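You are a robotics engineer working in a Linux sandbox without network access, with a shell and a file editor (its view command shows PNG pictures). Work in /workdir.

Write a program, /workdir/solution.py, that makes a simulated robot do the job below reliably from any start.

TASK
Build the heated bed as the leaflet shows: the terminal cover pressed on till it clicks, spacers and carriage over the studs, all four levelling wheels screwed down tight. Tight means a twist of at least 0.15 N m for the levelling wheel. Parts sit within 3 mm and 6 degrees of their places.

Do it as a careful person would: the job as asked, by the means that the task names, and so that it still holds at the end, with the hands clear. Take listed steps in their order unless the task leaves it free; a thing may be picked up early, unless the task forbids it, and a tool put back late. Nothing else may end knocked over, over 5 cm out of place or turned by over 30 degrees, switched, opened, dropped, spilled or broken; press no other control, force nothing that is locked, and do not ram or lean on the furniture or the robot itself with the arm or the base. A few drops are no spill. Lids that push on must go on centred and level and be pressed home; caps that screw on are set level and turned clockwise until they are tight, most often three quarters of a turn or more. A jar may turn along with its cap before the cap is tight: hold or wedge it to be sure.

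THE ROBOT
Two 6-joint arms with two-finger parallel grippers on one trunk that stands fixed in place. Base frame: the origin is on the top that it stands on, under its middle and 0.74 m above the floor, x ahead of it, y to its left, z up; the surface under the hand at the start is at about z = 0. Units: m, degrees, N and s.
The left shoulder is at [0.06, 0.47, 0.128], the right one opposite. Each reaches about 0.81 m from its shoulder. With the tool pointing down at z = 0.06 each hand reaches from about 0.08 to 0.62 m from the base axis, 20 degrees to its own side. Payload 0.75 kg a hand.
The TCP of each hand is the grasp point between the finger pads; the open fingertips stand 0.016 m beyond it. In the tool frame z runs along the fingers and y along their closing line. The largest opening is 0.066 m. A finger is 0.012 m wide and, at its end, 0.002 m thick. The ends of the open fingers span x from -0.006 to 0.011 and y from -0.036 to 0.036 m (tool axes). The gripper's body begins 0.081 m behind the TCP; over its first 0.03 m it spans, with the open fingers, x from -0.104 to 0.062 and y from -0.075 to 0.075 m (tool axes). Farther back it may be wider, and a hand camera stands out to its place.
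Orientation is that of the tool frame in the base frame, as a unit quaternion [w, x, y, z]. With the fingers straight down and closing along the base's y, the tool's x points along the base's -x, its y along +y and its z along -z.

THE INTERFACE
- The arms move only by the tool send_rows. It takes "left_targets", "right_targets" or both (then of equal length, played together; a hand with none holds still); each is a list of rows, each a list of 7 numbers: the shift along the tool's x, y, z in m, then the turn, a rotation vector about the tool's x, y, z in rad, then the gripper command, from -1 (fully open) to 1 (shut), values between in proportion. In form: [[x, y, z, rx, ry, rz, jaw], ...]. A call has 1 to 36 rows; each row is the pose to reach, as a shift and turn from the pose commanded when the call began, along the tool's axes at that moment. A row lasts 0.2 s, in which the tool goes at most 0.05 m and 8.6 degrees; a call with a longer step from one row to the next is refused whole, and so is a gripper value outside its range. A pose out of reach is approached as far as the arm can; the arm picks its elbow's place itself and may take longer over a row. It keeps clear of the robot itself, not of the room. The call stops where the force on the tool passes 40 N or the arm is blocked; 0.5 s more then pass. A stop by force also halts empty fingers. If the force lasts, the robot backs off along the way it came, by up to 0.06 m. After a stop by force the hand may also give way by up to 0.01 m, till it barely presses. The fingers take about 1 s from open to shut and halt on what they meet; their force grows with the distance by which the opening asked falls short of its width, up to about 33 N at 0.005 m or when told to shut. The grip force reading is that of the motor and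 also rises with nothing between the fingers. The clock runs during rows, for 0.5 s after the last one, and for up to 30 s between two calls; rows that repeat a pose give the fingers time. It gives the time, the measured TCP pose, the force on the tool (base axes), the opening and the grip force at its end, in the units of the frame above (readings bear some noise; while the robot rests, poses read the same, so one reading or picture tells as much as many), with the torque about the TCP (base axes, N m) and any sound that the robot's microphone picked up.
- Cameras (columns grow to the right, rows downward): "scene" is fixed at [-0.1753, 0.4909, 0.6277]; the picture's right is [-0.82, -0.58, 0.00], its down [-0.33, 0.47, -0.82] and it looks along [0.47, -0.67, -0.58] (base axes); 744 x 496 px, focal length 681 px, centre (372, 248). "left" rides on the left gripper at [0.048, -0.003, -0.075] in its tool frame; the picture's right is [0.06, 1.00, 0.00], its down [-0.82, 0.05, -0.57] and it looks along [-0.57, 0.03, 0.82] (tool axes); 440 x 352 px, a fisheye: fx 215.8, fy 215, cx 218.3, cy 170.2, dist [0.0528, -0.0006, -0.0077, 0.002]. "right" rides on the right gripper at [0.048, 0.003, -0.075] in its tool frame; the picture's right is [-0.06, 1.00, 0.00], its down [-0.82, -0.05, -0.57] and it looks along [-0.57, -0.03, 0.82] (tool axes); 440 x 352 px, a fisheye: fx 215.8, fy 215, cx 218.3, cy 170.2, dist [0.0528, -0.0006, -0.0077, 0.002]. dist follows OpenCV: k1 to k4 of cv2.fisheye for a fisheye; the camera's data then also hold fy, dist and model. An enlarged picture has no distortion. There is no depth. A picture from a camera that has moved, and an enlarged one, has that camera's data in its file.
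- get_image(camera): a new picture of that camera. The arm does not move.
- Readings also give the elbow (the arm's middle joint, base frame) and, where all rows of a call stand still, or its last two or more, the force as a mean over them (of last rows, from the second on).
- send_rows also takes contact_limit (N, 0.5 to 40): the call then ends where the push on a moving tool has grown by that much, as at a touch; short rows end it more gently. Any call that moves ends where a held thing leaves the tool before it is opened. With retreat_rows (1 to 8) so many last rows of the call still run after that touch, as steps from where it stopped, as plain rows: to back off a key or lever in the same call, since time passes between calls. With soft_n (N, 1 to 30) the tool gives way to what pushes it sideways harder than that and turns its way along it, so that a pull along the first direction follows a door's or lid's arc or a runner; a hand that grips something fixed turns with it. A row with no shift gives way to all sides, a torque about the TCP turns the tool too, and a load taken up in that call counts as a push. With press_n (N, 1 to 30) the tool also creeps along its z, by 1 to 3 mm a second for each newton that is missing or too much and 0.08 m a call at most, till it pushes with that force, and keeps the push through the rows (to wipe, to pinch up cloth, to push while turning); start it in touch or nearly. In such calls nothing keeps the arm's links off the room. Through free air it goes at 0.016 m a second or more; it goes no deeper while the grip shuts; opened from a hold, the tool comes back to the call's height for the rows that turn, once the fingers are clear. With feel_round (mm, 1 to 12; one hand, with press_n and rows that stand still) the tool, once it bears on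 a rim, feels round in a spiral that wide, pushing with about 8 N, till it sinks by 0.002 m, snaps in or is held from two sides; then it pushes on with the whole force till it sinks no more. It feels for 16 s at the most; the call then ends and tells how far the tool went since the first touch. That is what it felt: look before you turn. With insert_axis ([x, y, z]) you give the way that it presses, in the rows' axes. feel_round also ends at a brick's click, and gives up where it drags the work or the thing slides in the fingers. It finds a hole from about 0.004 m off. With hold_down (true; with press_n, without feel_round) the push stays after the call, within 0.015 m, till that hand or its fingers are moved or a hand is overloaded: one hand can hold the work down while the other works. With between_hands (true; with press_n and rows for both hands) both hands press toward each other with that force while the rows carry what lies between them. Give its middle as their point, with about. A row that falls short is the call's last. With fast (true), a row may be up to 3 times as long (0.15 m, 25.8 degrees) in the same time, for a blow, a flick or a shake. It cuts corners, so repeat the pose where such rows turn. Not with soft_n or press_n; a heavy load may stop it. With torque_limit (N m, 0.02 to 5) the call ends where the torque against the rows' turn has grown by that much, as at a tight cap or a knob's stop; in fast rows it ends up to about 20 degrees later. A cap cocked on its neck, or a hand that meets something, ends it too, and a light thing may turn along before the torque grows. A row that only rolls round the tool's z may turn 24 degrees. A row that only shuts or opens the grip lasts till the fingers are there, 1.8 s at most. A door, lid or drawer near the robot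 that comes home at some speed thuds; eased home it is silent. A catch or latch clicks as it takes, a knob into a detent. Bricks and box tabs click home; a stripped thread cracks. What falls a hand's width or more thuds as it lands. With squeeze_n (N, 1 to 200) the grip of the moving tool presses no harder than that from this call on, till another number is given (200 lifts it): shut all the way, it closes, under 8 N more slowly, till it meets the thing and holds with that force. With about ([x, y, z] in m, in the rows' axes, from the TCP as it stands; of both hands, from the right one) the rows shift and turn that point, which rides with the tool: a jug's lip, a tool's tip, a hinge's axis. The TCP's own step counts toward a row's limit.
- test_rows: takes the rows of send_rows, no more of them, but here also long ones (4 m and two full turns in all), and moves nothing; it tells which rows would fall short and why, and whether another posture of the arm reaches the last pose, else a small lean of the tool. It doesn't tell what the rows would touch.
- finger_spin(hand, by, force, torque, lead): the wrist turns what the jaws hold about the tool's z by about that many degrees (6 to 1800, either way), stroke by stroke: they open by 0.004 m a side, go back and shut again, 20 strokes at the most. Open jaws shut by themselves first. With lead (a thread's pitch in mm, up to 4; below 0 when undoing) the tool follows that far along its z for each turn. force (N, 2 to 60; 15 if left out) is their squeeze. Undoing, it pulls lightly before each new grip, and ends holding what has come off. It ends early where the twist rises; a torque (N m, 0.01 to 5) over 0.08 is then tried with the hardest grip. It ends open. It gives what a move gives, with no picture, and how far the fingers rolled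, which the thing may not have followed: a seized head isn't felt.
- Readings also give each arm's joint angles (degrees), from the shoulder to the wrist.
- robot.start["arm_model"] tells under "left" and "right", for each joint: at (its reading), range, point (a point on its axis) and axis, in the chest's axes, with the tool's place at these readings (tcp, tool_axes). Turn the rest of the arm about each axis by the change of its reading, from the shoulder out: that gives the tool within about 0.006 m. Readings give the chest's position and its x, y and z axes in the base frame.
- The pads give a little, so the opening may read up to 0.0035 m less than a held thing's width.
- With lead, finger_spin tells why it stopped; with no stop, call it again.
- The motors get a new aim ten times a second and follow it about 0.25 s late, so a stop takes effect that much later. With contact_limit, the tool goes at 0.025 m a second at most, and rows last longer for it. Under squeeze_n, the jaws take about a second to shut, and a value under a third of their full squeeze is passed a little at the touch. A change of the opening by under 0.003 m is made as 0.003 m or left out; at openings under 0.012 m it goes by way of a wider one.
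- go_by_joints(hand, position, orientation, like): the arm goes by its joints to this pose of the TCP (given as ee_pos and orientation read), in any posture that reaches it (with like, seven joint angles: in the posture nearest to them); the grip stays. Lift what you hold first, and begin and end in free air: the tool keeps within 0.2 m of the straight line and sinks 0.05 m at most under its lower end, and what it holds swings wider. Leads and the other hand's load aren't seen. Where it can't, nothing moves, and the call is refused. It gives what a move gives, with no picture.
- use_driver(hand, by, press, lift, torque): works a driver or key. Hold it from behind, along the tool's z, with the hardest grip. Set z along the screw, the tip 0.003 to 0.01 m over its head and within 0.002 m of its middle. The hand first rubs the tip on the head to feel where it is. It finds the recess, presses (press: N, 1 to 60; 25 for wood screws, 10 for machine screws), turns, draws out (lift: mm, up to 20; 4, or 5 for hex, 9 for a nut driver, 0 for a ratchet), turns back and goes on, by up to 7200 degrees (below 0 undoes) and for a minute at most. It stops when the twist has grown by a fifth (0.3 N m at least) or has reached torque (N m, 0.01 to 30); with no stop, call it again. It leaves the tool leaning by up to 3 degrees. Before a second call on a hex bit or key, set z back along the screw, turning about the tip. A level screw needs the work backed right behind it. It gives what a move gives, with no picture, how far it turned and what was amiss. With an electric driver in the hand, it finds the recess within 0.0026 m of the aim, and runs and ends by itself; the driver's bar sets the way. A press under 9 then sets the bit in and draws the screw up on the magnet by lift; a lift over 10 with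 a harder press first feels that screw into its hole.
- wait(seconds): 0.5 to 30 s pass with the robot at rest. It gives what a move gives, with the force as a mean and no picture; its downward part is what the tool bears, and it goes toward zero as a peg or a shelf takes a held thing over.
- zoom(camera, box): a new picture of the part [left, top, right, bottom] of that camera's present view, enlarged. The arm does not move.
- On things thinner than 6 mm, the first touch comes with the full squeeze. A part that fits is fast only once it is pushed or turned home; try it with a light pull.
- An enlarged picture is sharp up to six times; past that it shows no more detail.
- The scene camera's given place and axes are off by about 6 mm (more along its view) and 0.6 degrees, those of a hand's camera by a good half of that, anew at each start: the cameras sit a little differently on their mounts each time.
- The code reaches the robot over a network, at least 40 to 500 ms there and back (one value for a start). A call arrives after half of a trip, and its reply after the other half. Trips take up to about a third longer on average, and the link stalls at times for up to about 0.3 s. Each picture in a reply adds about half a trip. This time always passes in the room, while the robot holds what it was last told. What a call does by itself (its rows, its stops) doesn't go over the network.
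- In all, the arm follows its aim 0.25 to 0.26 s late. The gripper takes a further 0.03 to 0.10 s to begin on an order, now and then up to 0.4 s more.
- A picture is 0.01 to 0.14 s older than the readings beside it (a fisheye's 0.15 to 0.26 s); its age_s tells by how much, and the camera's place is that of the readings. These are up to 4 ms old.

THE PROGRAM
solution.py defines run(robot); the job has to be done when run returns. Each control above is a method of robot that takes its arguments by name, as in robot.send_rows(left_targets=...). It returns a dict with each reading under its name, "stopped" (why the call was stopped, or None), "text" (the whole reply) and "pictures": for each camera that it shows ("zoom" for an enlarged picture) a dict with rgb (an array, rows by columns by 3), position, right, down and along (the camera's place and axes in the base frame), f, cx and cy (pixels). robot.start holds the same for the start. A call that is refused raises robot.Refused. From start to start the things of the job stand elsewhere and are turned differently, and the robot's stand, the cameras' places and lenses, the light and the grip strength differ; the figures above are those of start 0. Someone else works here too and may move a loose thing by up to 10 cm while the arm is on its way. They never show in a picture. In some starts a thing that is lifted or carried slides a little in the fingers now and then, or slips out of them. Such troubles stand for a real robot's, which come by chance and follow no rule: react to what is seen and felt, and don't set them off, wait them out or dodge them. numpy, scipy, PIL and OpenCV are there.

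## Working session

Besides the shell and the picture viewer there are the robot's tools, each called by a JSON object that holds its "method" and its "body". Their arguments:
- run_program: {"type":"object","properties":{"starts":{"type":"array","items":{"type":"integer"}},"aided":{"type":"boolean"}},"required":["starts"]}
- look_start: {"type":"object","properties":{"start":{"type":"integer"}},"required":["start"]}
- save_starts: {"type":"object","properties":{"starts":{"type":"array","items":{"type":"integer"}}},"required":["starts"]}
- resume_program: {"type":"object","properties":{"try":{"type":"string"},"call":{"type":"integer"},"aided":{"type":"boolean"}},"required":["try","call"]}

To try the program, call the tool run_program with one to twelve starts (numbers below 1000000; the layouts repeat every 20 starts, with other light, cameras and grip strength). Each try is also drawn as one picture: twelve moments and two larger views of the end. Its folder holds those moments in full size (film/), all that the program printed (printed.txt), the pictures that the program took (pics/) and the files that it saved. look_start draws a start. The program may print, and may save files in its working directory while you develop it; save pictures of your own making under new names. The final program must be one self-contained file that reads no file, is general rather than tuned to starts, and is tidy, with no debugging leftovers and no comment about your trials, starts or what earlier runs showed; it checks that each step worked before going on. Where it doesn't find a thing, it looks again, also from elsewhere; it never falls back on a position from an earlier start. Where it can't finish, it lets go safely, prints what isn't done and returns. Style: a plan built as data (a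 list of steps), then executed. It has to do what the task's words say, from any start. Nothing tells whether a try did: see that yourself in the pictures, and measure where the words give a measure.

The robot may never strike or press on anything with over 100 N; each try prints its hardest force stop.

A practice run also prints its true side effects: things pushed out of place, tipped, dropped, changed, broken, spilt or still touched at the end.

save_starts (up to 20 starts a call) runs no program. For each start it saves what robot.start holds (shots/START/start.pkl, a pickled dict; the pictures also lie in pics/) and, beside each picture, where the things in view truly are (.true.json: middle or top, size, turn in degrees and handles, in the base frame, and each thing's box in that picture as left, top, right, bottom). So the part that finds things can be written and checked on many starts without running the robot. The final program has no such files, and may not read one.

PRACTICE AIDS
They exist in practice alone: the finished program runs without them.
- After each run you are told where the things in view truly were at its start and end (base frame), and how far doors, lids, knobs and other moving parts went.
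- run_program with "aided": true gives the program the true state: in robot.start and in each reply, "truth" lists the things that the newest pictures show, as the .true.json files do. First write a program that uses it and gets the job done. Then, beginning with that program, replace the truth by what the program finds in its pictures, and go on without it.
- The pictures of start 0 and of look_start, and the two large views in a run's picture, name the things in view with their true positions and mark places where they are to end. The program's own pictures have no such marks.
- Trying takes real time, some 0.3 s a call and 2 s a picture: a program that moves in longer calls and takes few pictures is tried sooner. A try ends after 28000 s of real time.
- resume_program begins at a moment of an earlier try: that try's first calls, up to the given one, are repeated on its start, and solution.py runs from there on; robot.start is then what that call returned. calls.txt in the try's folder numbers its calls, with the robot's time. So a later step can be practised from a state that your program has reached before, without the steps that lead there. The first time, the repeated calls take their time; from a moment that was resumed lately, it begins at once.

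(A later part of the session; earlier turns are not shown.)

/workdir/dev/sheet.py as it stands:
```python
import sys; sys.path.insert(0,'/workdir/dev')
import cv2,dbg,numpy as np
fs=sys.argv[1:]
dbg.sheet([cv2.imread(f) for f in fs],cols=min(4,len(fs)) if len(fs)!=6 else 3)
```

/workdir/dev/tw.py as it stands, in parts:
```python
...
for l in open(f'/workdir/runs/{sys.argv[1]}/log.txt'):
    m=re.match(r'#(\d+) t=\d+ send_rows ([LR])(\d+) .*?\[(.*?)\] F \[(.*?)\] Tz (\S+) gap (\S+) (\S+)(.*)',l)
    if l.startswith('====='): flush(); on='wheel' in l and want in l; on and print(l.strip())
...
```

```bash
cd /workdir && sed -n '/===== put the carriage/,/SAY/p' runs/021_start5/log.txt | sed -n '/> pick_up/,$p' | grep -v 'zoom\| R8 \| L8 ' | sed 's/  */ /g; s/send_rows //; s/stops so far[^s]*//' | cut -c1-150 | head -75
```

```text
> pick_up carriage 
#304 t=514 L17 [388. 87. 87.2] F [ 1.6 -1.8 2.1] Tz 0.08 gap 57.5 0.1
 = settle 1 [-0.9 0.1 1. -0.4 0.1 0.3]
 fit#306 carriage n=2 score=0.94 [384.9 98.1 19. ] d [-0.5 -0.6 -0.7 0.2 -0. 0.3] tilt 0.3
 = settle 1 [-0.6 -0.2 0.8 0. 0.1 -0.3]
#308 t=520 L6 [388. 88.1 28.3] F [ 0.8 -2.7 2.7] Tz 0.02 gap 57.5 0.0
 = lower -1.5 F 2.7
#309 t=522 L3 squeeze_n=40 [388. 88.1 29.2] F [ 1.1 -0.7 0.7] Tz -0.01 gap 44.2 32.8
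#310 t=523 L4 [387.5 87.9 46.8] F [-0.8 1. -5.6] Tz -0.06 gap 44.2 32.9
 fit#311 carriage n=1 score=0.93 [ 5.3 0.3 10.7] d [ 0.2 0.3 -0.5 0.3 0.1 0.1] tilt 169.4
 = see_held [ 5.3 0.3 10.7] axis [-0.18 -0. -0.98] gap 44.2
> line_up carriage
#312 t=528 L19 [352.5 -67.6 98.7] F [-8.1 13.8 -2.7] Tz -0.08 gap 44.2 32.7
 = settle 1 [ 0.5 1.9 -8.2 1. 0.3 0.2]
 fit#314 carriage n=1 score=0.88 [ 5. 0. 11.2] d [-0.3 -0.3 0.5 -0.8 0.3 -0.1] tilt 169.0
 = see_held [ 5. 0. 11.2] axis [-0.19 -0.01 -0.98] gap 44.2
 fit#315 mat n=3 score=1.00 [344.6 -58.2 13.3] d [-2.1 -0.8 0.3 0.1 0. 0. ] tilt 0.1
#317 t=535 L9 [349.8 -70.2 71.6] F [ 3. -3.8 1. ] Tz -0.01 gap 44.2 32.4
#322 t=546 L9 [348. -71.6 70.2] F [ 1.4 -4.1 1.8] Tz 0.07 gap 44.2 32.4
 = settle 7 [-0.9 -1.1 2.5 -0.3 -0.1 -0. ]
 fit#323 carriage n=1 score=0.87 [ 5.1 -0. 11.2] d [ 0. -0.1 -0. -0.3 -0.1 -0. ] tilt 169.1
 = see_held [ 5.1 -0. 11.2] axis [-0.19 -0.02 -0.98] gap 44.2
 fit#324 mat n=3 score=1.00 [343.9 -57.5 13.6] d [-0.7 0.7 0.6 0.1 0. -0.3] tilt 0.1
#326 t=551 L9 [348.5 -71.1 69.6] F [ 3.1 -5.2 0.6] Tz -0.01 gap 44.2 33.4
#330 t=560 L9 [346.4 -70.5 69.8] F [ 2.5 -4. 1.6] Tz 0.0 gap 44.2 33.0
 = settle 7 [ 3. 0.1 1.3 -0. -0.2 0.2]
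 fit#332 carriage n=7 score=0.94 [ 6.1 -0.1 15.4] d [ 1. -0.1 4.3 -0.7 -0.8 -0.4] tilt 169.8
 = see_held [ 6.1 -0.1 15.4] axis [-0.17 -0.03 -0.98] gap 44.2
#333 t=565 L9 [349.3 -70.1 74.4] F [-1.5 2.9 0.2] Tz 0.06 gap 44.2 32.8
#335 t=570 L9 [348.8 -71. 74.1] F [ 1.6 -2.5 2.1] Tz -0.03 gap 44.2 32.6
 = settle 3 [ 0.2 -0.5 2. 0. -0.2 -0.2]
 fit#336 carriage n=1 score=0.92 [ 6.2 -0.2 15.5] d [ 0.1 -0.1 0.1 -0.4 -0.5 0. ] tilt 170.3
 = see_held [ 6.2 -0.2 15.5] axis [-0.17 -0.04 -0.99] gap 44.2
#337 t=572 L5 [349.4 -72.7 67.5] F [ 4.1 -5.6 10.1] Tz -0.01 gap 44.2 32.5
 = lower 7.8 F 10.1
> wiggle
#338 t=575 L13 [349.3 -73.1 67.3] F [ 5. -7.2 10.1] Tz 0.0 gap 44.2 32.3
#339 t=576 L4 [348.4 -72.1 94.5] F [-8.2 15.1 -4.1] Tz -0.04 gap 44.2 33.1
> line_up carriage
** SAY put the carriage over the studs: the carriage sits badly in the fingers
```

```bash
cd /workdir && grep -v '^#' runs/021_start2/log.txt | sed -n '/SAY.*rim/,$p' | head -12 | cut -c1-160;  grep -v '^#' runs/021_start2/log.txt | grep -B3 'SAY.*rim' | cut -c1-160; python3 dev/sheet.py $(ls runs/021_start2/fits/*mat.png | sed -n '/08[01]/,$p' | head -4)
```

```text
** SAY screw a wheel down on stud 4: the bed's rim is not where it was expected
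   fit#819 mat n=21 score=0.35 [346.6 -23.1  17.3] d [-5.4  0.6  4.3  1.3 -0.4 -4.4] tilt 1.3
   fit#821 mat n=21 score=0.34 [346.1 -23.2  19.7] d [-0.7 -0.2 -0.4  1.3 -0.7 -0.7] tilt 2.3
   fit#823 mat n=21 score=1.00 [345.7 -16.4  12.6] d [-2.3  1.6 -0.4  0.6  0.5  2.9] tilt 0.7
   fit#825 mat n=21 score=0.90 [351.5 -26.7  12.7] d [-0.5 -3.  -0.3  0.8  0.6  0.3] tilt 1.0
   fit#828 mat n=21 score=1.00 [348.  -17.8  11.9] d [-2.  -1.8 -1.1 -0.1 -0.2 -1.3] tilt 0.2
   fit#830 mat n=21 score=0.49 [ 277.7 -309.9   20.1] d [ 3.7 -1.9  7.1 -0.9 -0.3  3.1] tilt 1.0
   fit#833 mat n=21 score=0.94 [345.6 -21.9  11.4] d [-0.1 -0.1 -0.1 -0.1 -0.3  0.1] tilt 0.5
   fit#836 mat n=21 score=0.00 [352.  -23.7  13. ] d [ 0.  0.  0.  0.  0. -0.] tilt 0.0
   fit#839 mat n=21 score=0.37 [ 365.3 -265.4   22.7] d [-0.7  2.6  9.7 -2.6  1.6 -1.3] tilt 3.1
** SAY screw a wheel down on stud 4: the bed is nowhere to be seen
   fit#841 mat n=21 score=1.00 [346.1 -18.1  12.1] d [ 0.1  1.9 -0.9 -0.2  0.1 -1.3] tilt 0.2
  = survey ('wh', 535, -153) ('wh', 380, 50) ('wh', 537, -65) ('wh', 575, 6)
> see_seat levelling wheel
   fit#817 mat n=30 score=0.67 [354.  -19.1  13.9] d [ 2.   4.6  0.9  0.1 -0.  -0.2] tilt 0.1
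** SAY screw a wheel down on stud 4: the bed's rim is not where it was expected
```

View /tmp/a.png

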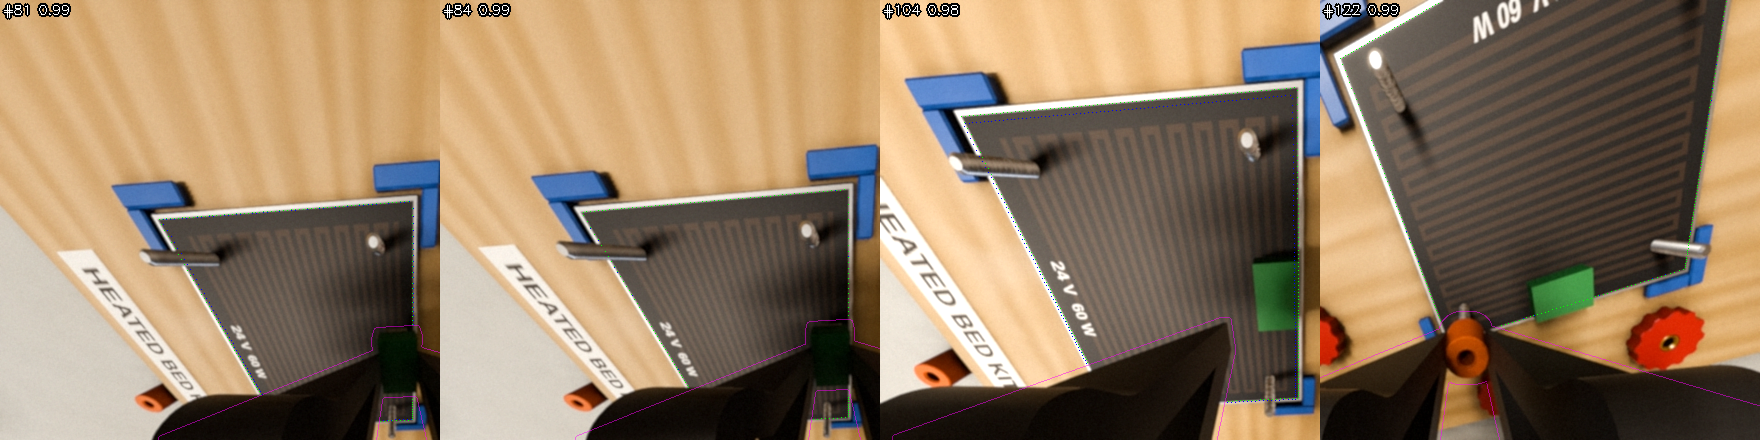

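```bash
cd /workdir && grep -v '^#' runs/021_start2/log.txt | sed -n '/SAY.*held thing/,/SAY.*rim/p' | cut -c1-160; python3 dev/sheet.py $(ls runs/021_start2/fits/08[012]*mat.png | head -8)
```

```text
** SAY screw a wheel down on stud 4: stopped in row 2 (right hand): the held thing left the tool; the commanded pose is now the measured one
   fit#805 mat n=21 score=1.00 [352.  -23.7  20.9] d [ 0.   0.   0.2 -0.2 -0.2  0. ] tilt 1.0
  = survey ('wh', 535, -153) ('wh', 380, 50) ('wh', 537, -65)
  = survey ('wh', 535, -153) ('wh', 380, 50) ('wh', 537, -65) ('wh', 575, 6)
> see_seat levelling wheel
   fit#817 mat n=30 score=0.67 [354.  -19.1  13.9] d [ 2.   4.6  0.9  0.1 -0.  -0.2] tilt 0.1
** SAY screw a wheel down on stud 4: the bed's rim is not where it was expected
```

View /tmp/a.png

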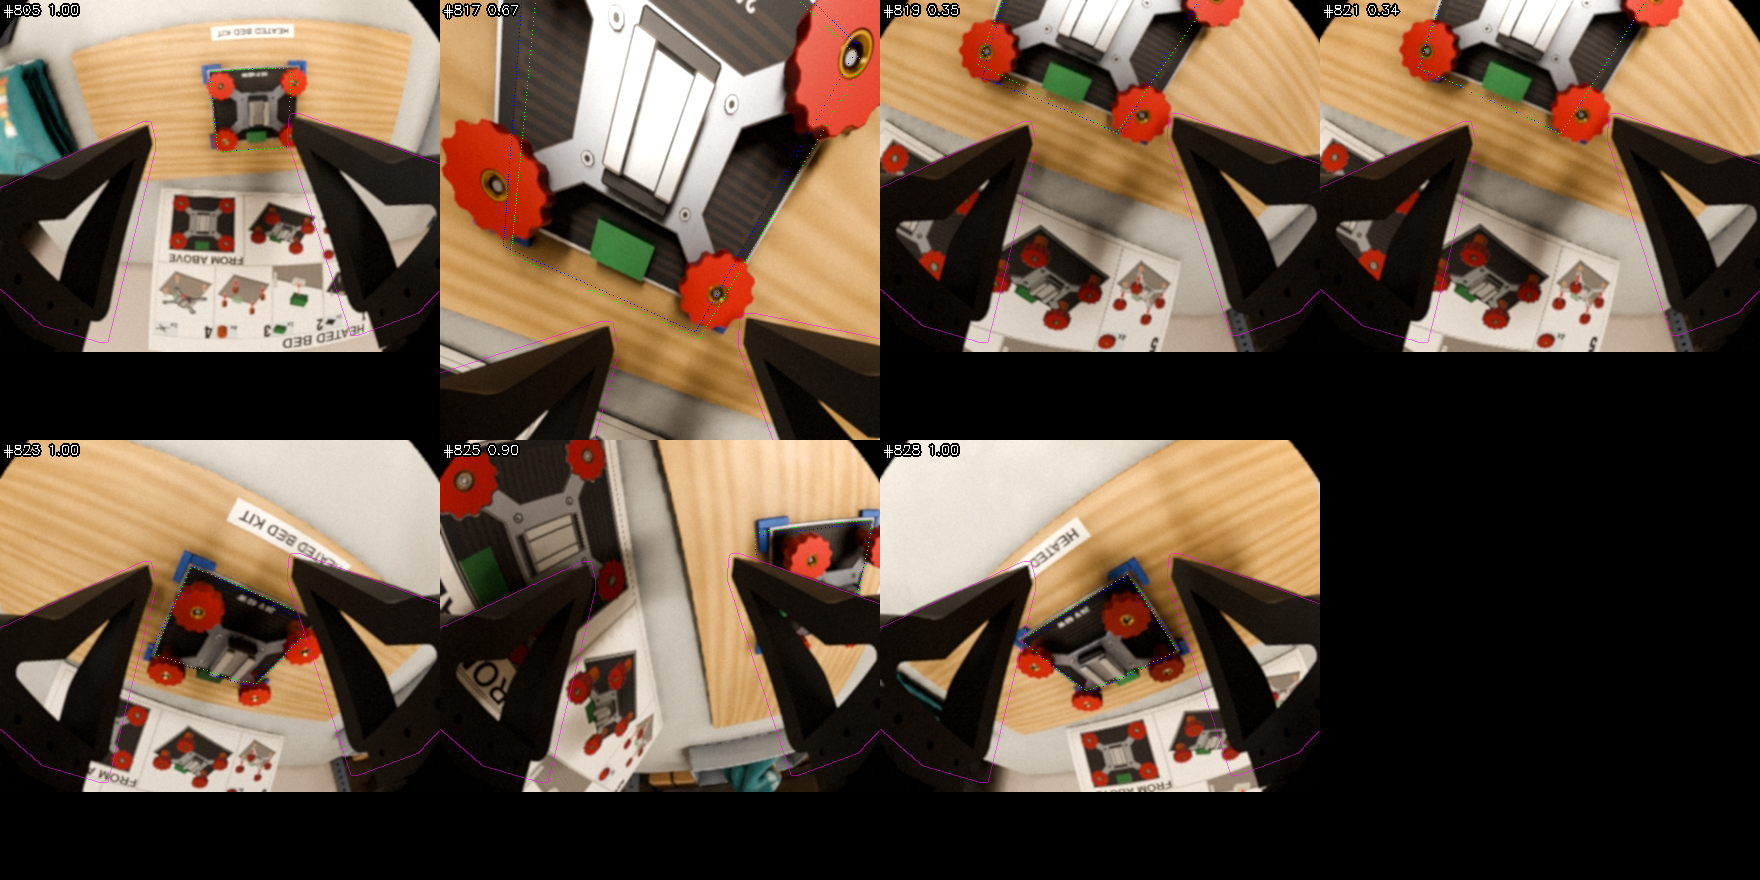

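```bash
cd /workdir && grep '^#8[012][0-9] ' runs/021_start2/log.txt | sed 's/  */ /g; s/send_rows //; s/stops so far[^s]*//' | cut -c1-220 | head -30
```

```text
#800 t=1210 R2 [333.1 26.4 51.7] F [-3.5 -7.1 -1.5] Tz -0.05 gap 0.0 20.5 stopped in row 2 (right hand): the held thing left the tool; the commanded pose is now the measured one
#801 t=1211 R1 [333.6 25.6 49.3] F [ 4.8 10.3 1.9] Tz -0.07 gap 0.0 20.8
#802 t=1212 R3 [332. 27.6 48.8] F [ 3.2 6.3 -2.7] Tz 0.05 gap 48.8 0.0
#803 t=1214 R6 [331.4 25.8 85.9] F [-1.6 -1.3 -3.4] Tz -0.01 gap 49.6 0.1
#804 t=1217 R11 [287.9 -77.1 245.6] F [ 6. 10.2 4.8] Tz 0.09 gap 65.6 0.0
#805 get_image camera=right
#806 t=1221 R7 [ 367.4 -143.3 245. ] F [6.3 7.6 3.3] Tz -0.06 gap 65.6 0.0
#807 get_image camera=right
#808 t=1224 R12 [ 212.6 -145.4 248.6] F [4. 6.8 3.2] Tz 0.08 gap 65.6 0.0
#809 get_image camera=right
#810 t=1228 R16 [ 274.8 -368.6 248.2] F [2.3 3.1 2.9] Tz -0.09 gap 65.6 0.1
#811 t=1232 L15 [367.2 137.6 252.1] F [-6.4 7.8 -4.7] Tz -0.08 gap 66.0 0.1
#812 get_image camera=left
#813 t=1236 L12 [207.3 135. 248.8] F [ 4.2 -6.9 3.3] Tz -0.09 gap 66.0 0.0
#814 get_image camera=left
#815 t=1240 L16 [278.8 354. 251.6] F [ 3.8 -2.8 2.7] Tz 0.09 gap 66.0 0.1
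#816 t=1245 R20 [396.4 3.3 89.7] F [2.8 5. 1.2] Tz -0.1 gap 49.6 0.0
#817 zoom camera=right box=[82, 0, 342, 142]
#818 t=1247 R14 [394.4 -0.3 89.9] F [-4. -4.1 -1.4] Tz -0.03 gap 65.6 0.1 right hand out of reach, approached as far as the arm can: row 1 (row 1: the arm is stretched; short by 0.006 m and 0.0 degrees)
#819 get_image camera=right
#820 t=1250 R7 [394.2 0.1 90.8] F [-1.1 -0.7 -1.2] Tz -0.05 gap 65.6 0.0 right hand out of reach, approached as far as the arm can: row 2 (row 2: the arm is stretched; short by 0.024 m and 0.0 degrees)
#821 get_image camera=right
#822 t=1254 R12 [262.7 -83.1 90.7] F [ 4.5 8.1 -1.4] Tz 0.04 gap 65.6 0.1
#823 get_image camera=right
#824 t=1260 R19 [486. -96.6 94. ] F [-13.1 -12.3 -2.4] Tz -0.08 gap 65.6 0.0
#825 get_image camera=right
#826 t=1266 R21 [321.1 -6. 87.4] F [ 6.2 13. 0.7] Tz 0.08 gap 65.6 0.0
#827 t=1269 R10 [250.4 30.2 96.9] F [ -3.7 -12.7 -2. ] Tz 0.05 gap 65.6 0.0
#828 get_image camera=right
#829 t=1274 R17 [ 326.9 -209.2 90.2] F [ 4.8 5.8 -1. ] Tz -0.08 gap 65.6 0.1
```

```bash
cd /workdir && grep -h 'out of reach\|short by' runs/0*/log.txt | sed 's/  */ /g; s/.*gap//' | cut -c1-400 | sort | uniq -c | sort -rn | head -8; grep -h 'go_by_joints' runs/0*/log.txt | sed 's/  */ /g' | cut -c1-330 | head -4; grep -ho 'stopped.*\|blocked.*' runs/0*/log.txt | sed 's/[0-9]\+/N/g' | sort | uniq -c
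```

```text
      1  65.6 0.1 right hand out of reach, approached as far as the arm can: row 19 (row 19: the arm is stretched; short by 0.012 m and 2.0 degrees)
      1  65.6 0.1 right hand out of reach, approached as far as the arm can: row 1 (row 1: the arm is stretched; short by 0.006 m and 0.0 degrees)
      1  65.6 0.0 right hand out of reach, approached as far as the arm can: row 2 (row 2: the arm is stretched; short by 0.024 m and 0.0 degrees)
      1  65.6 0.0 right hand out of reach, approached as far as the arm can: row 1 (row 1: the arm is stretched; short by 0.013 m and 2.0 degrees)
      1  50.5 0.1 right hand out of reach, approached as far as the arm can: row 7 (row 7: the arm is stretched; short by 0.002 m and 4.0 degrees)
#195 t=340 go_by_joints hand=right position=[0.2815, -0.361, 0.2233] orientation=[-0.008, 0.003, 1.0, -0.014] like=[27.0, -20.2, 0.0, 111.6, -1.0, 90.2, 27.4] [ 281.4 -362.2 222.4] F [0.7 0.2 2.7] Tz -0.09 gap 30.2 0.0
      1 stopped in row N (right hand): the force on the tool passed its limit at N N (the readings are from after the stop); the commanded pose is now the measured one
      4 stopped in row N (right hand): the held thing left the tool; the commanded pose is now the measured one
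      1 stopped in row N (right hand): the held thing left the tool; the commanded pose is now the measured one 
```

```bash
cd /workdir && cat build.sh && wc -l src/*.py && cat src/a_geom.py src/b_shapes.py
```

```text
#!/bin/bash
cd /workdir/src; cat [a-z]_*.py > /workdir/dev/sol.py
   95 src/a_geom.py
   34 src/b_shapes.py
  192 src/c_vision.py
  253 src/d_arm.py
  149 src/e_parts.py
  184 src/f_plan.py
  239 src/g_workplace.py
  256 src/h_job.py
 1402 total
"""Build the heated bed: terminal cover, four spacers, carriage, four levelling wheels.

Everything is measured with the hand cameras, by fitting the outlines of known shapes to
the edges in a picture.  Lengths are in mm and angles in degrees; a pose is a 4x4 matrix.
"""
from contextlib import suppress
from dataclasses import dataclass
from functools import cache
from itertools import chain, product, takewhile
from operator import itemgetter

import cv2
import numpy as np
from numpy.linalg import inv, norm
from scipy.ndimage import gaussian_filter1d
from scipy.optimize import least_squares
from scipy.spatial.transform import Rotation


class Setback(Exception):
    """An attempt failed in a way that another attempt may put right."""


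# ------------------------------------------------------------------------------ geometry

def frame(x=0.0, y=0.0, z=0.0, rx=0.0, ry=0.0, rz=0.0):
    """The pose with this position and rotation vector."""
    pose = np.eye(4)
    pose[:3, :3] = cv2.Rodrigues(np.radians([rx, ry, rz]))[0]
    pose[:3, 3] = x, y, z
    return pose


def unframe(pose):
    return np.r_[pose[:3, 3], Rotation.from_matrix(pose[:3, :3]).as_rotvec(degrees=True)]


def from_axes(position, axes):
    """The pose at a position whose x, y and z are nearest to the three given axes."""
    u, _, vt = np.linalg.svd(np.transpose(axes))
    pose = frame(*position)
    pose[:3, :3] = u @ vt
    return pose


def apply(pose, points):
    return np.asarray(points) @ pose[:3, :3].T + pose[:3, 3]


def raised(pose, height):
    return frame(z=height) @ pose


def nudged(pose, change):
    """The pose shifted and turned about its own origin, along the outer axes."""
    result = frame(0, 0, 0, *change[3:]) @ pose
    result[:3, 3] = pose[:3, 3] + change[:3]
    return result


def difference(pose, other):
    """The change that nudges other onto pose."""
    return np.r_[pose[:3, 3] - other[:3, 3], unframe(pose @ inv(other))[3:]]


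def tilt(pose):
    return np.degrees(np.arccos(np.clip(pose[2, 2], -1, 1)))


def heading(pose):
    return np.degrees(np.arctan2(pose[1, 0], pose[0, 0]))


def distance(pose, other):
    """How far apart two poses are as seen from above."""
    return norm(pose[:2, 3] - other[:2, 3])


def prism(outline, bottom, top):
    return np.array([(x, y, z) for z in (bottom, top) for x, y in outline], float)


def box(half_x, half_y, bottom, top):
    return prism(list(product((-half_x, half_x), (-half_y, half_y))), bottom, top)


def disc(radius, bottom, top, x=0.0, y=0.0):
    angles = np.radians(np.arange(0, 360, 10))
    return prism(np.c_[x + radius * np.cos(angles), y + radius * np.sin(angles)], bottom, top)


def turned(points, angle):
    return apply(frame(rz=angle), points)


# -------------------------------------------------------------------------------- shapes
# A shape is a list of convex pieces, or of a box's faces.  The bed's origin is the middle of
# its dark mat, with x toward the terminal; a part's is the middle of what the fingers hold.

MAT_HEIGHT = 13.0
MAT = [box(56, 63, 0, 0)]
STUDS = [(40, -48), (-40, -48), (40, 48), (-40, 48)]
STUD_HEIGHT = 31.0
BOARD = box(125, 270, -MAT_HEIGHT, -3)
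FIXTURE = [BOARD, box(58, 65, -3, 0), box(5.5, 10.5, 0, 9) + (46, 0, 0),
           *(box(14, 14, -3, 2) + (1.28 * x, 1.21 * y, 0) for x, y in STUDS),
           *(disc(2.5, 0, STUD_HEIGHT, x, y) for x, y in STUDS)]

COVER_BOX = box(9, 14, -6.5, 6.5)
COVER_SHAPE = [COVER_BOX[side * COVER_BOX[:, axis] > 0] for axis in range(3) for side in (1, -1)]
SPACER_SHAPE = [np.r_[disc(7.6, -9, 9), disc(8, -8.6, 8.6)]]
LOBES = [(sx * x, sy * y) for x, y in ((18, 1.2), (15.1, 4.05)) for sx in (-1, 1) for sy in (-1, 1)]
LOBE_PAIR = np.r_[prism(LOBES, -5, 5), prism(0.972 * np.array(LOBES), -5.5, 5.5)]
WHEEL_SHAPE = [turned(LOBE_PAIR, angle) for angle in range(0, 180, 30)]
# The carriage's plate is taken as its shiny top face alone, which has the clearest edges.
CARRIAGE_SHAPE = ([box(25.6, 27.8, -7, -7), box(22, 13.5, -7, 4), box(17, 13.5, -10, 7)]
                  + [turned(box(60, 6.2, -7, -7), angle) for angle in (50.2, -50.2)]
                  + [disc(9.25, -7, -7, x, y) for x, y in STUDS])

FINGER_TIP = np.array([(x, y, 16) for x in (-0.9, 8.9) for y in (-0.15, 1.6)])
FINGER_ROOT = np.array([(x, y, -62) for x in (-28.8, 25.3) for y in (7.6, 34.5)])


def fingers(gap):
    """The two fingers in the tool's frame."""
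    finger = np.r_[FINGER_TIP, FINGER_ROOT] + (0, gap / 2, 0)
    return [finger, finger * (1, -1, 1)]
```

```bash
cd /workdir && cat src/c_vision.py
```

```text
# -------------------------------------------------------------------------------- vision

def redness(rgb):
    return 100 * np.log((rgb[..., 0] + 10) / (rgb[..., 1] + 10))


def shades(rgb):
    return 40 * np.log(rgb + 20)


def darkness(rgb):
    return -rgb.min(axis=2)


class View:
    """A picture with the pose of its camera, and a mask of what stands in the way."""

    def __init__(self, picture, camera):
        self.rgb = picture["rgb"].astype(np.float32)
        self.camera = camera
        self.focal = np.array([picture["f"], picture.get("fy", picture["f"])])
        self.centre = np.array([picture["cx"], picture["cy"]]) - 0.5
        self.lens = picture.get("dist")
        self.hidden = np.zeros(self.rgb.shape[:2], np.uint8)

    def spread(self, angle):
        """How far from the picture's centre, in focal lengths, a ray at this angle lands."""
        if self.lens is None:
            return np.tan(np.minimum(angle, 1.5))
        return angle * np.polyval([*self.lens[::-1], 1], np.minimum(angle, 1.5) ** 2)

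    def project(self, points):
        local = (points - self.camera[:3, 3]) @ self.camera[:3, :3]
        radius = np.hypot(local[..., :1], local[..., 1:2]) + 1e-9
        spread = self.spread(np.arctan2(radius, local[..., 2:]))
        return local[..., :2] / radius * spread * self.focal + self.centre

    def on_plane(self, pixel, height):
        """The point at this height that a pixel shows; None for one near the horizon."""
        offset = (pixel - self.centre) / self.focal
        angles = np.linspace(0, 1.5, 500)
        angle = np.interp(norm(offset), self.spread(angles), angles)
        ray = self.camera[:3, :3] @ np.r_[offset / (norm(offset) + 1e-9) * np.sin(angle),
                                          np.cos(angle)]
        if ray[2] > -0.3:
            return None
        return self.camera[:3, 3] + ray * (height - self.camera[2, 3]) / ray[2]

    def scale(self, point):
        """Pixels per mm at a point."""
        return self.focal[0] / norm(point - self.camera[:3, 3])

    def silhouette(self, shape, pose):
        mask = np.zeros_like(self.hidden)
        for piece in shape:
            hull = cv2.convexHull(np.int32(self.project(apply(pose, piece)) * 4))
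            cv2.fillConvexPoly(mask, hull, 255, shift=2)
        return mask

    def hide(self, shape, pose, margin=1.0):
        size = 2 * int(margin * self.scale(pose[:3, 3]) + 1) + 1
        self.hidden |= cv2.dilate(self.silhouette(shape, pose), np.ones((size, size), np.uint8))

    def shows(self, pixels):
        return sample(255 - self.hidden, pixels[None], cv2.BORDER_CONSTANT)[0] == 255

    def colours(self, points, blur=0.3):
        return sample(cv2.GaussianBlur(self.rgb, (0, 0), blur), self.project(points)[None])[0]

    def overlooks(self, points):
        """Whether the points lie in sight and well below the camera."""
        across = norm((points - self.camera[:3, 3])[:, :2], axis=1)
        return across.max() < 0.9 * self.camera[2, 3] and self.shows(self.project(points)).all()

    def outline(self, shape, pose, spacing=4.0):
        """The visible points of a shape's outline: in its frame, as pixels, and their normals."""
        faceted = len(shape[0]) == 4
        if faceted:
            eye = apply(inv(pose), self.camera[:3, 3])
            shape = [face for face in shape if (0.6 * eye - face[0]) @ face.mean(axis=0) > 0]
        points, normals = [], []
        for piece in shape:
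            pixels = self.project(apply(pose, piece))
            hull = cv2.convexHull(np.float32(pixels), returnPoints=False)[:, 0]
            hull = np.r_[hull, hull[0]]
            sides = np.diff(pixels[hull], axis=0)
            ends = np.r_[0, np.cumsum(norm(sides, axis=1))]
            marks = np.linspace(0, ends[-1], int(min(ends[-1] / spacing, 400)) + 3)[1:-1]
            side = np.searchsorted(ends, marks) - 1
            points.append(np.transpose([np.interp(marks, ends, c) for c in piece[hull].T]))
            normals.append(sides[side, ::-1] * (1, -1) / np.diff(ends)[side, None])
        points, normals = np.vstack(points), np.vstack(normals)
        pixels = self.project(apply(pose, points))
        keep = self.shows(pixels - 2 * normals) & self.shows(pixels + 2 * normals)
        if not faceted:
            keep &= sample(self.silhouette(shape, pose), (pixels + 2 * normals)[None])[0] < 128
        return points[keep], pixels[keep], normals[keep]


def sample(image, pixels, border=cv2.BORDER_REPLICATE):
    return cv2.remap(image, np.float32(pixels), None, cv2.INTER_LINEAR, borderMode=border)


def find_edges(image, pixels, normals, width):
    """The offset and the strength of the likeliest edge along each normal.

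    In one channel an edge is a fall from inside to outside; in colour it is any change.
    """
    step = max(0.5, width / 20)
    count = int(1.5 * width / step) + 4
    offsets = np.arange(-count, count + 1) * step
    across = pixels[:, None] + normals[:, None] * offsets[:, None]
    along = (normals[:, ::-1] * (1, -1))[:, None]
    profile = sum(sample(image, across + along * k) for k in (-1.5, 0, 1.5)) / 3
    slope = gaussian_filter1d(profile, 1.5, axis=1, order=1) / step
    slope = norm(slope, axis=2) if slope.ndim == 3 else -slope
    before, here, after = slope[:, :-2], slope[:, 1:-1], slope[:, 2:]
    merit = here * (here >= before) * (here > after) * np.exp(-(offsets[1:-1] / width) ** 2)
    best = np.arange(len(pixels)), merit.argmax(axis=1)
    before, here, after = before[best], here[best], after[best]
    fine = np.clip((before - after) / np.minimum(before - 2 * here + after, -1e-6) / 2, -1, 1)
    return offsets[1:-1][best[1]] + step * fine, here * (merit[best] > 0)


def fit(view, shape, guess, slack, search, cue, sharpen=True):
    """Fit a shape's outline to a picture; give its pose and the share of it that lies on edges.

    slack is the guess's uncertainty (six values, as for nudged) and search the distance
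    within which edges are sought at first.  The cue is high inside the shape.  To sharpen,
    the last rounds use the plain colours, whose edges are the most exact.
    """
    scale = view.scale(guess[:3, 3])
    cued = cue(view.rgb)
    widths = np.geomspace(max(search * scale, 3), 3, 7)
    rounds = [(cued, width) for width in widths] + [(view.rgb if sharpen else cued, 2.0)] * 2
    prior = np.diag(np.power(slack, -2.0))
    change = np.zeros(6)
    for image, width in rounds:
        points, pixels, normals = view.outline(shape, nudged(guess, change))
        if len(points) < 25:
            return guess, 0.0
        offsets, strength = find_edges(image, pixels, normals, width)
        trust = np.clip(strength / max(np.percentile(strength, 60), 1.5), 0, 1)

        def misses(trial):
            moved = view.project(apply(nudged(guess, trial), points)) - pixels
            return (moved * normals).sum(axis=1) - offsets

        miss = misses(change)
        slopes = np.transpose([misses(change + 0.01 * axis) - miss for axis in np.eye(6)]) / 0.01
        for _ in range(5):
            weight = trust / (1 + (3 * miss / width) ** 2) ** 2 * 400 / len(points) / width ** 2
            normal_matrix = slopes.T @ (slopes * weight[:, None]) + prior
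            step = -np.linalg.solve(normal_matrix, slopes.T @ (weight * miss) + prior @ change)
            change, miss = change + step, miss + slopes @ step
    pose = nudged(guess, change)
    offsets, strength = find_edges(cued, pixels, normals, 5.0)
    return pose, np.mean((abs(offsets) < 1.5 + 0.1 * scale) & (strength > 1.5))


def best_fit(view, shape, guesses, *settings):
    return max((fit(view, shape, guess, *settings) for guess in guesses), key=itemgetter(1))


def edge_directions(image):
    """The direction of the edge at each pixel, as a doubled angle that ignores its sign."""
    gx, gy = (np.atleast_3d(cv2.Sobel(image, cv2.CV_32F, *order)) for order in ((1, 0), (0, 1)))
    field = np.dstack([(gx ** 2 - gy ** 2).sum(axis=2), (2 * gx * gy).sum(axis=2)])
    field /= (gx ** 2 + gy ** 2).sum(axis=2, keepdims=True) + 3
    return cv2.GaussianBlur(field, (0, 0), 1)


def search_flat(view, shape, height):
    """The likeliest poses of a large flat shape, found in the picture as seen from above."""
    cell, reach = 2, 40
    grid = np.moveaxis(np.mgrid[0:620:cell, -420:420:cell], 0, 2)
    top = np.full(grid.shape[:2], height + shape[0][:, 2].max())
    pixels = view.project(np.dstack([grid, top]))
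    field = edge_directions(np.log(sample(view.rgb, pixels) + 20))
    field *= sample(255 - view.hidden, pixels, cv2.BORDER_CONSTANT)[..., None] == 255
    found = []
    for yaw in range(0, 180, 4):
        stencil = np.zeros((2 * reach + 1,) * 2, np.float32)
        for piece in shape:
            corners = np.int32(8 * (turned(piece, yaw)[:, [1, 0]] / cell + reach))
            cv2.fillConvexPoly(stencil, cv2.convexHull(corners), 4, shift=3)
        match = cv2.matchTemplate(field, edge_directions(stencil), cv2.TM_CCORR)
        row, column = np.unravel_index(match.argmax(), match.shape)
        found.append((match.max(), frame(*grid[row + reach, column + reach], height, rz=yaw)))
    return [pose for _, pose in sorted(found, key=itemgetter(0))[-3:]]
```

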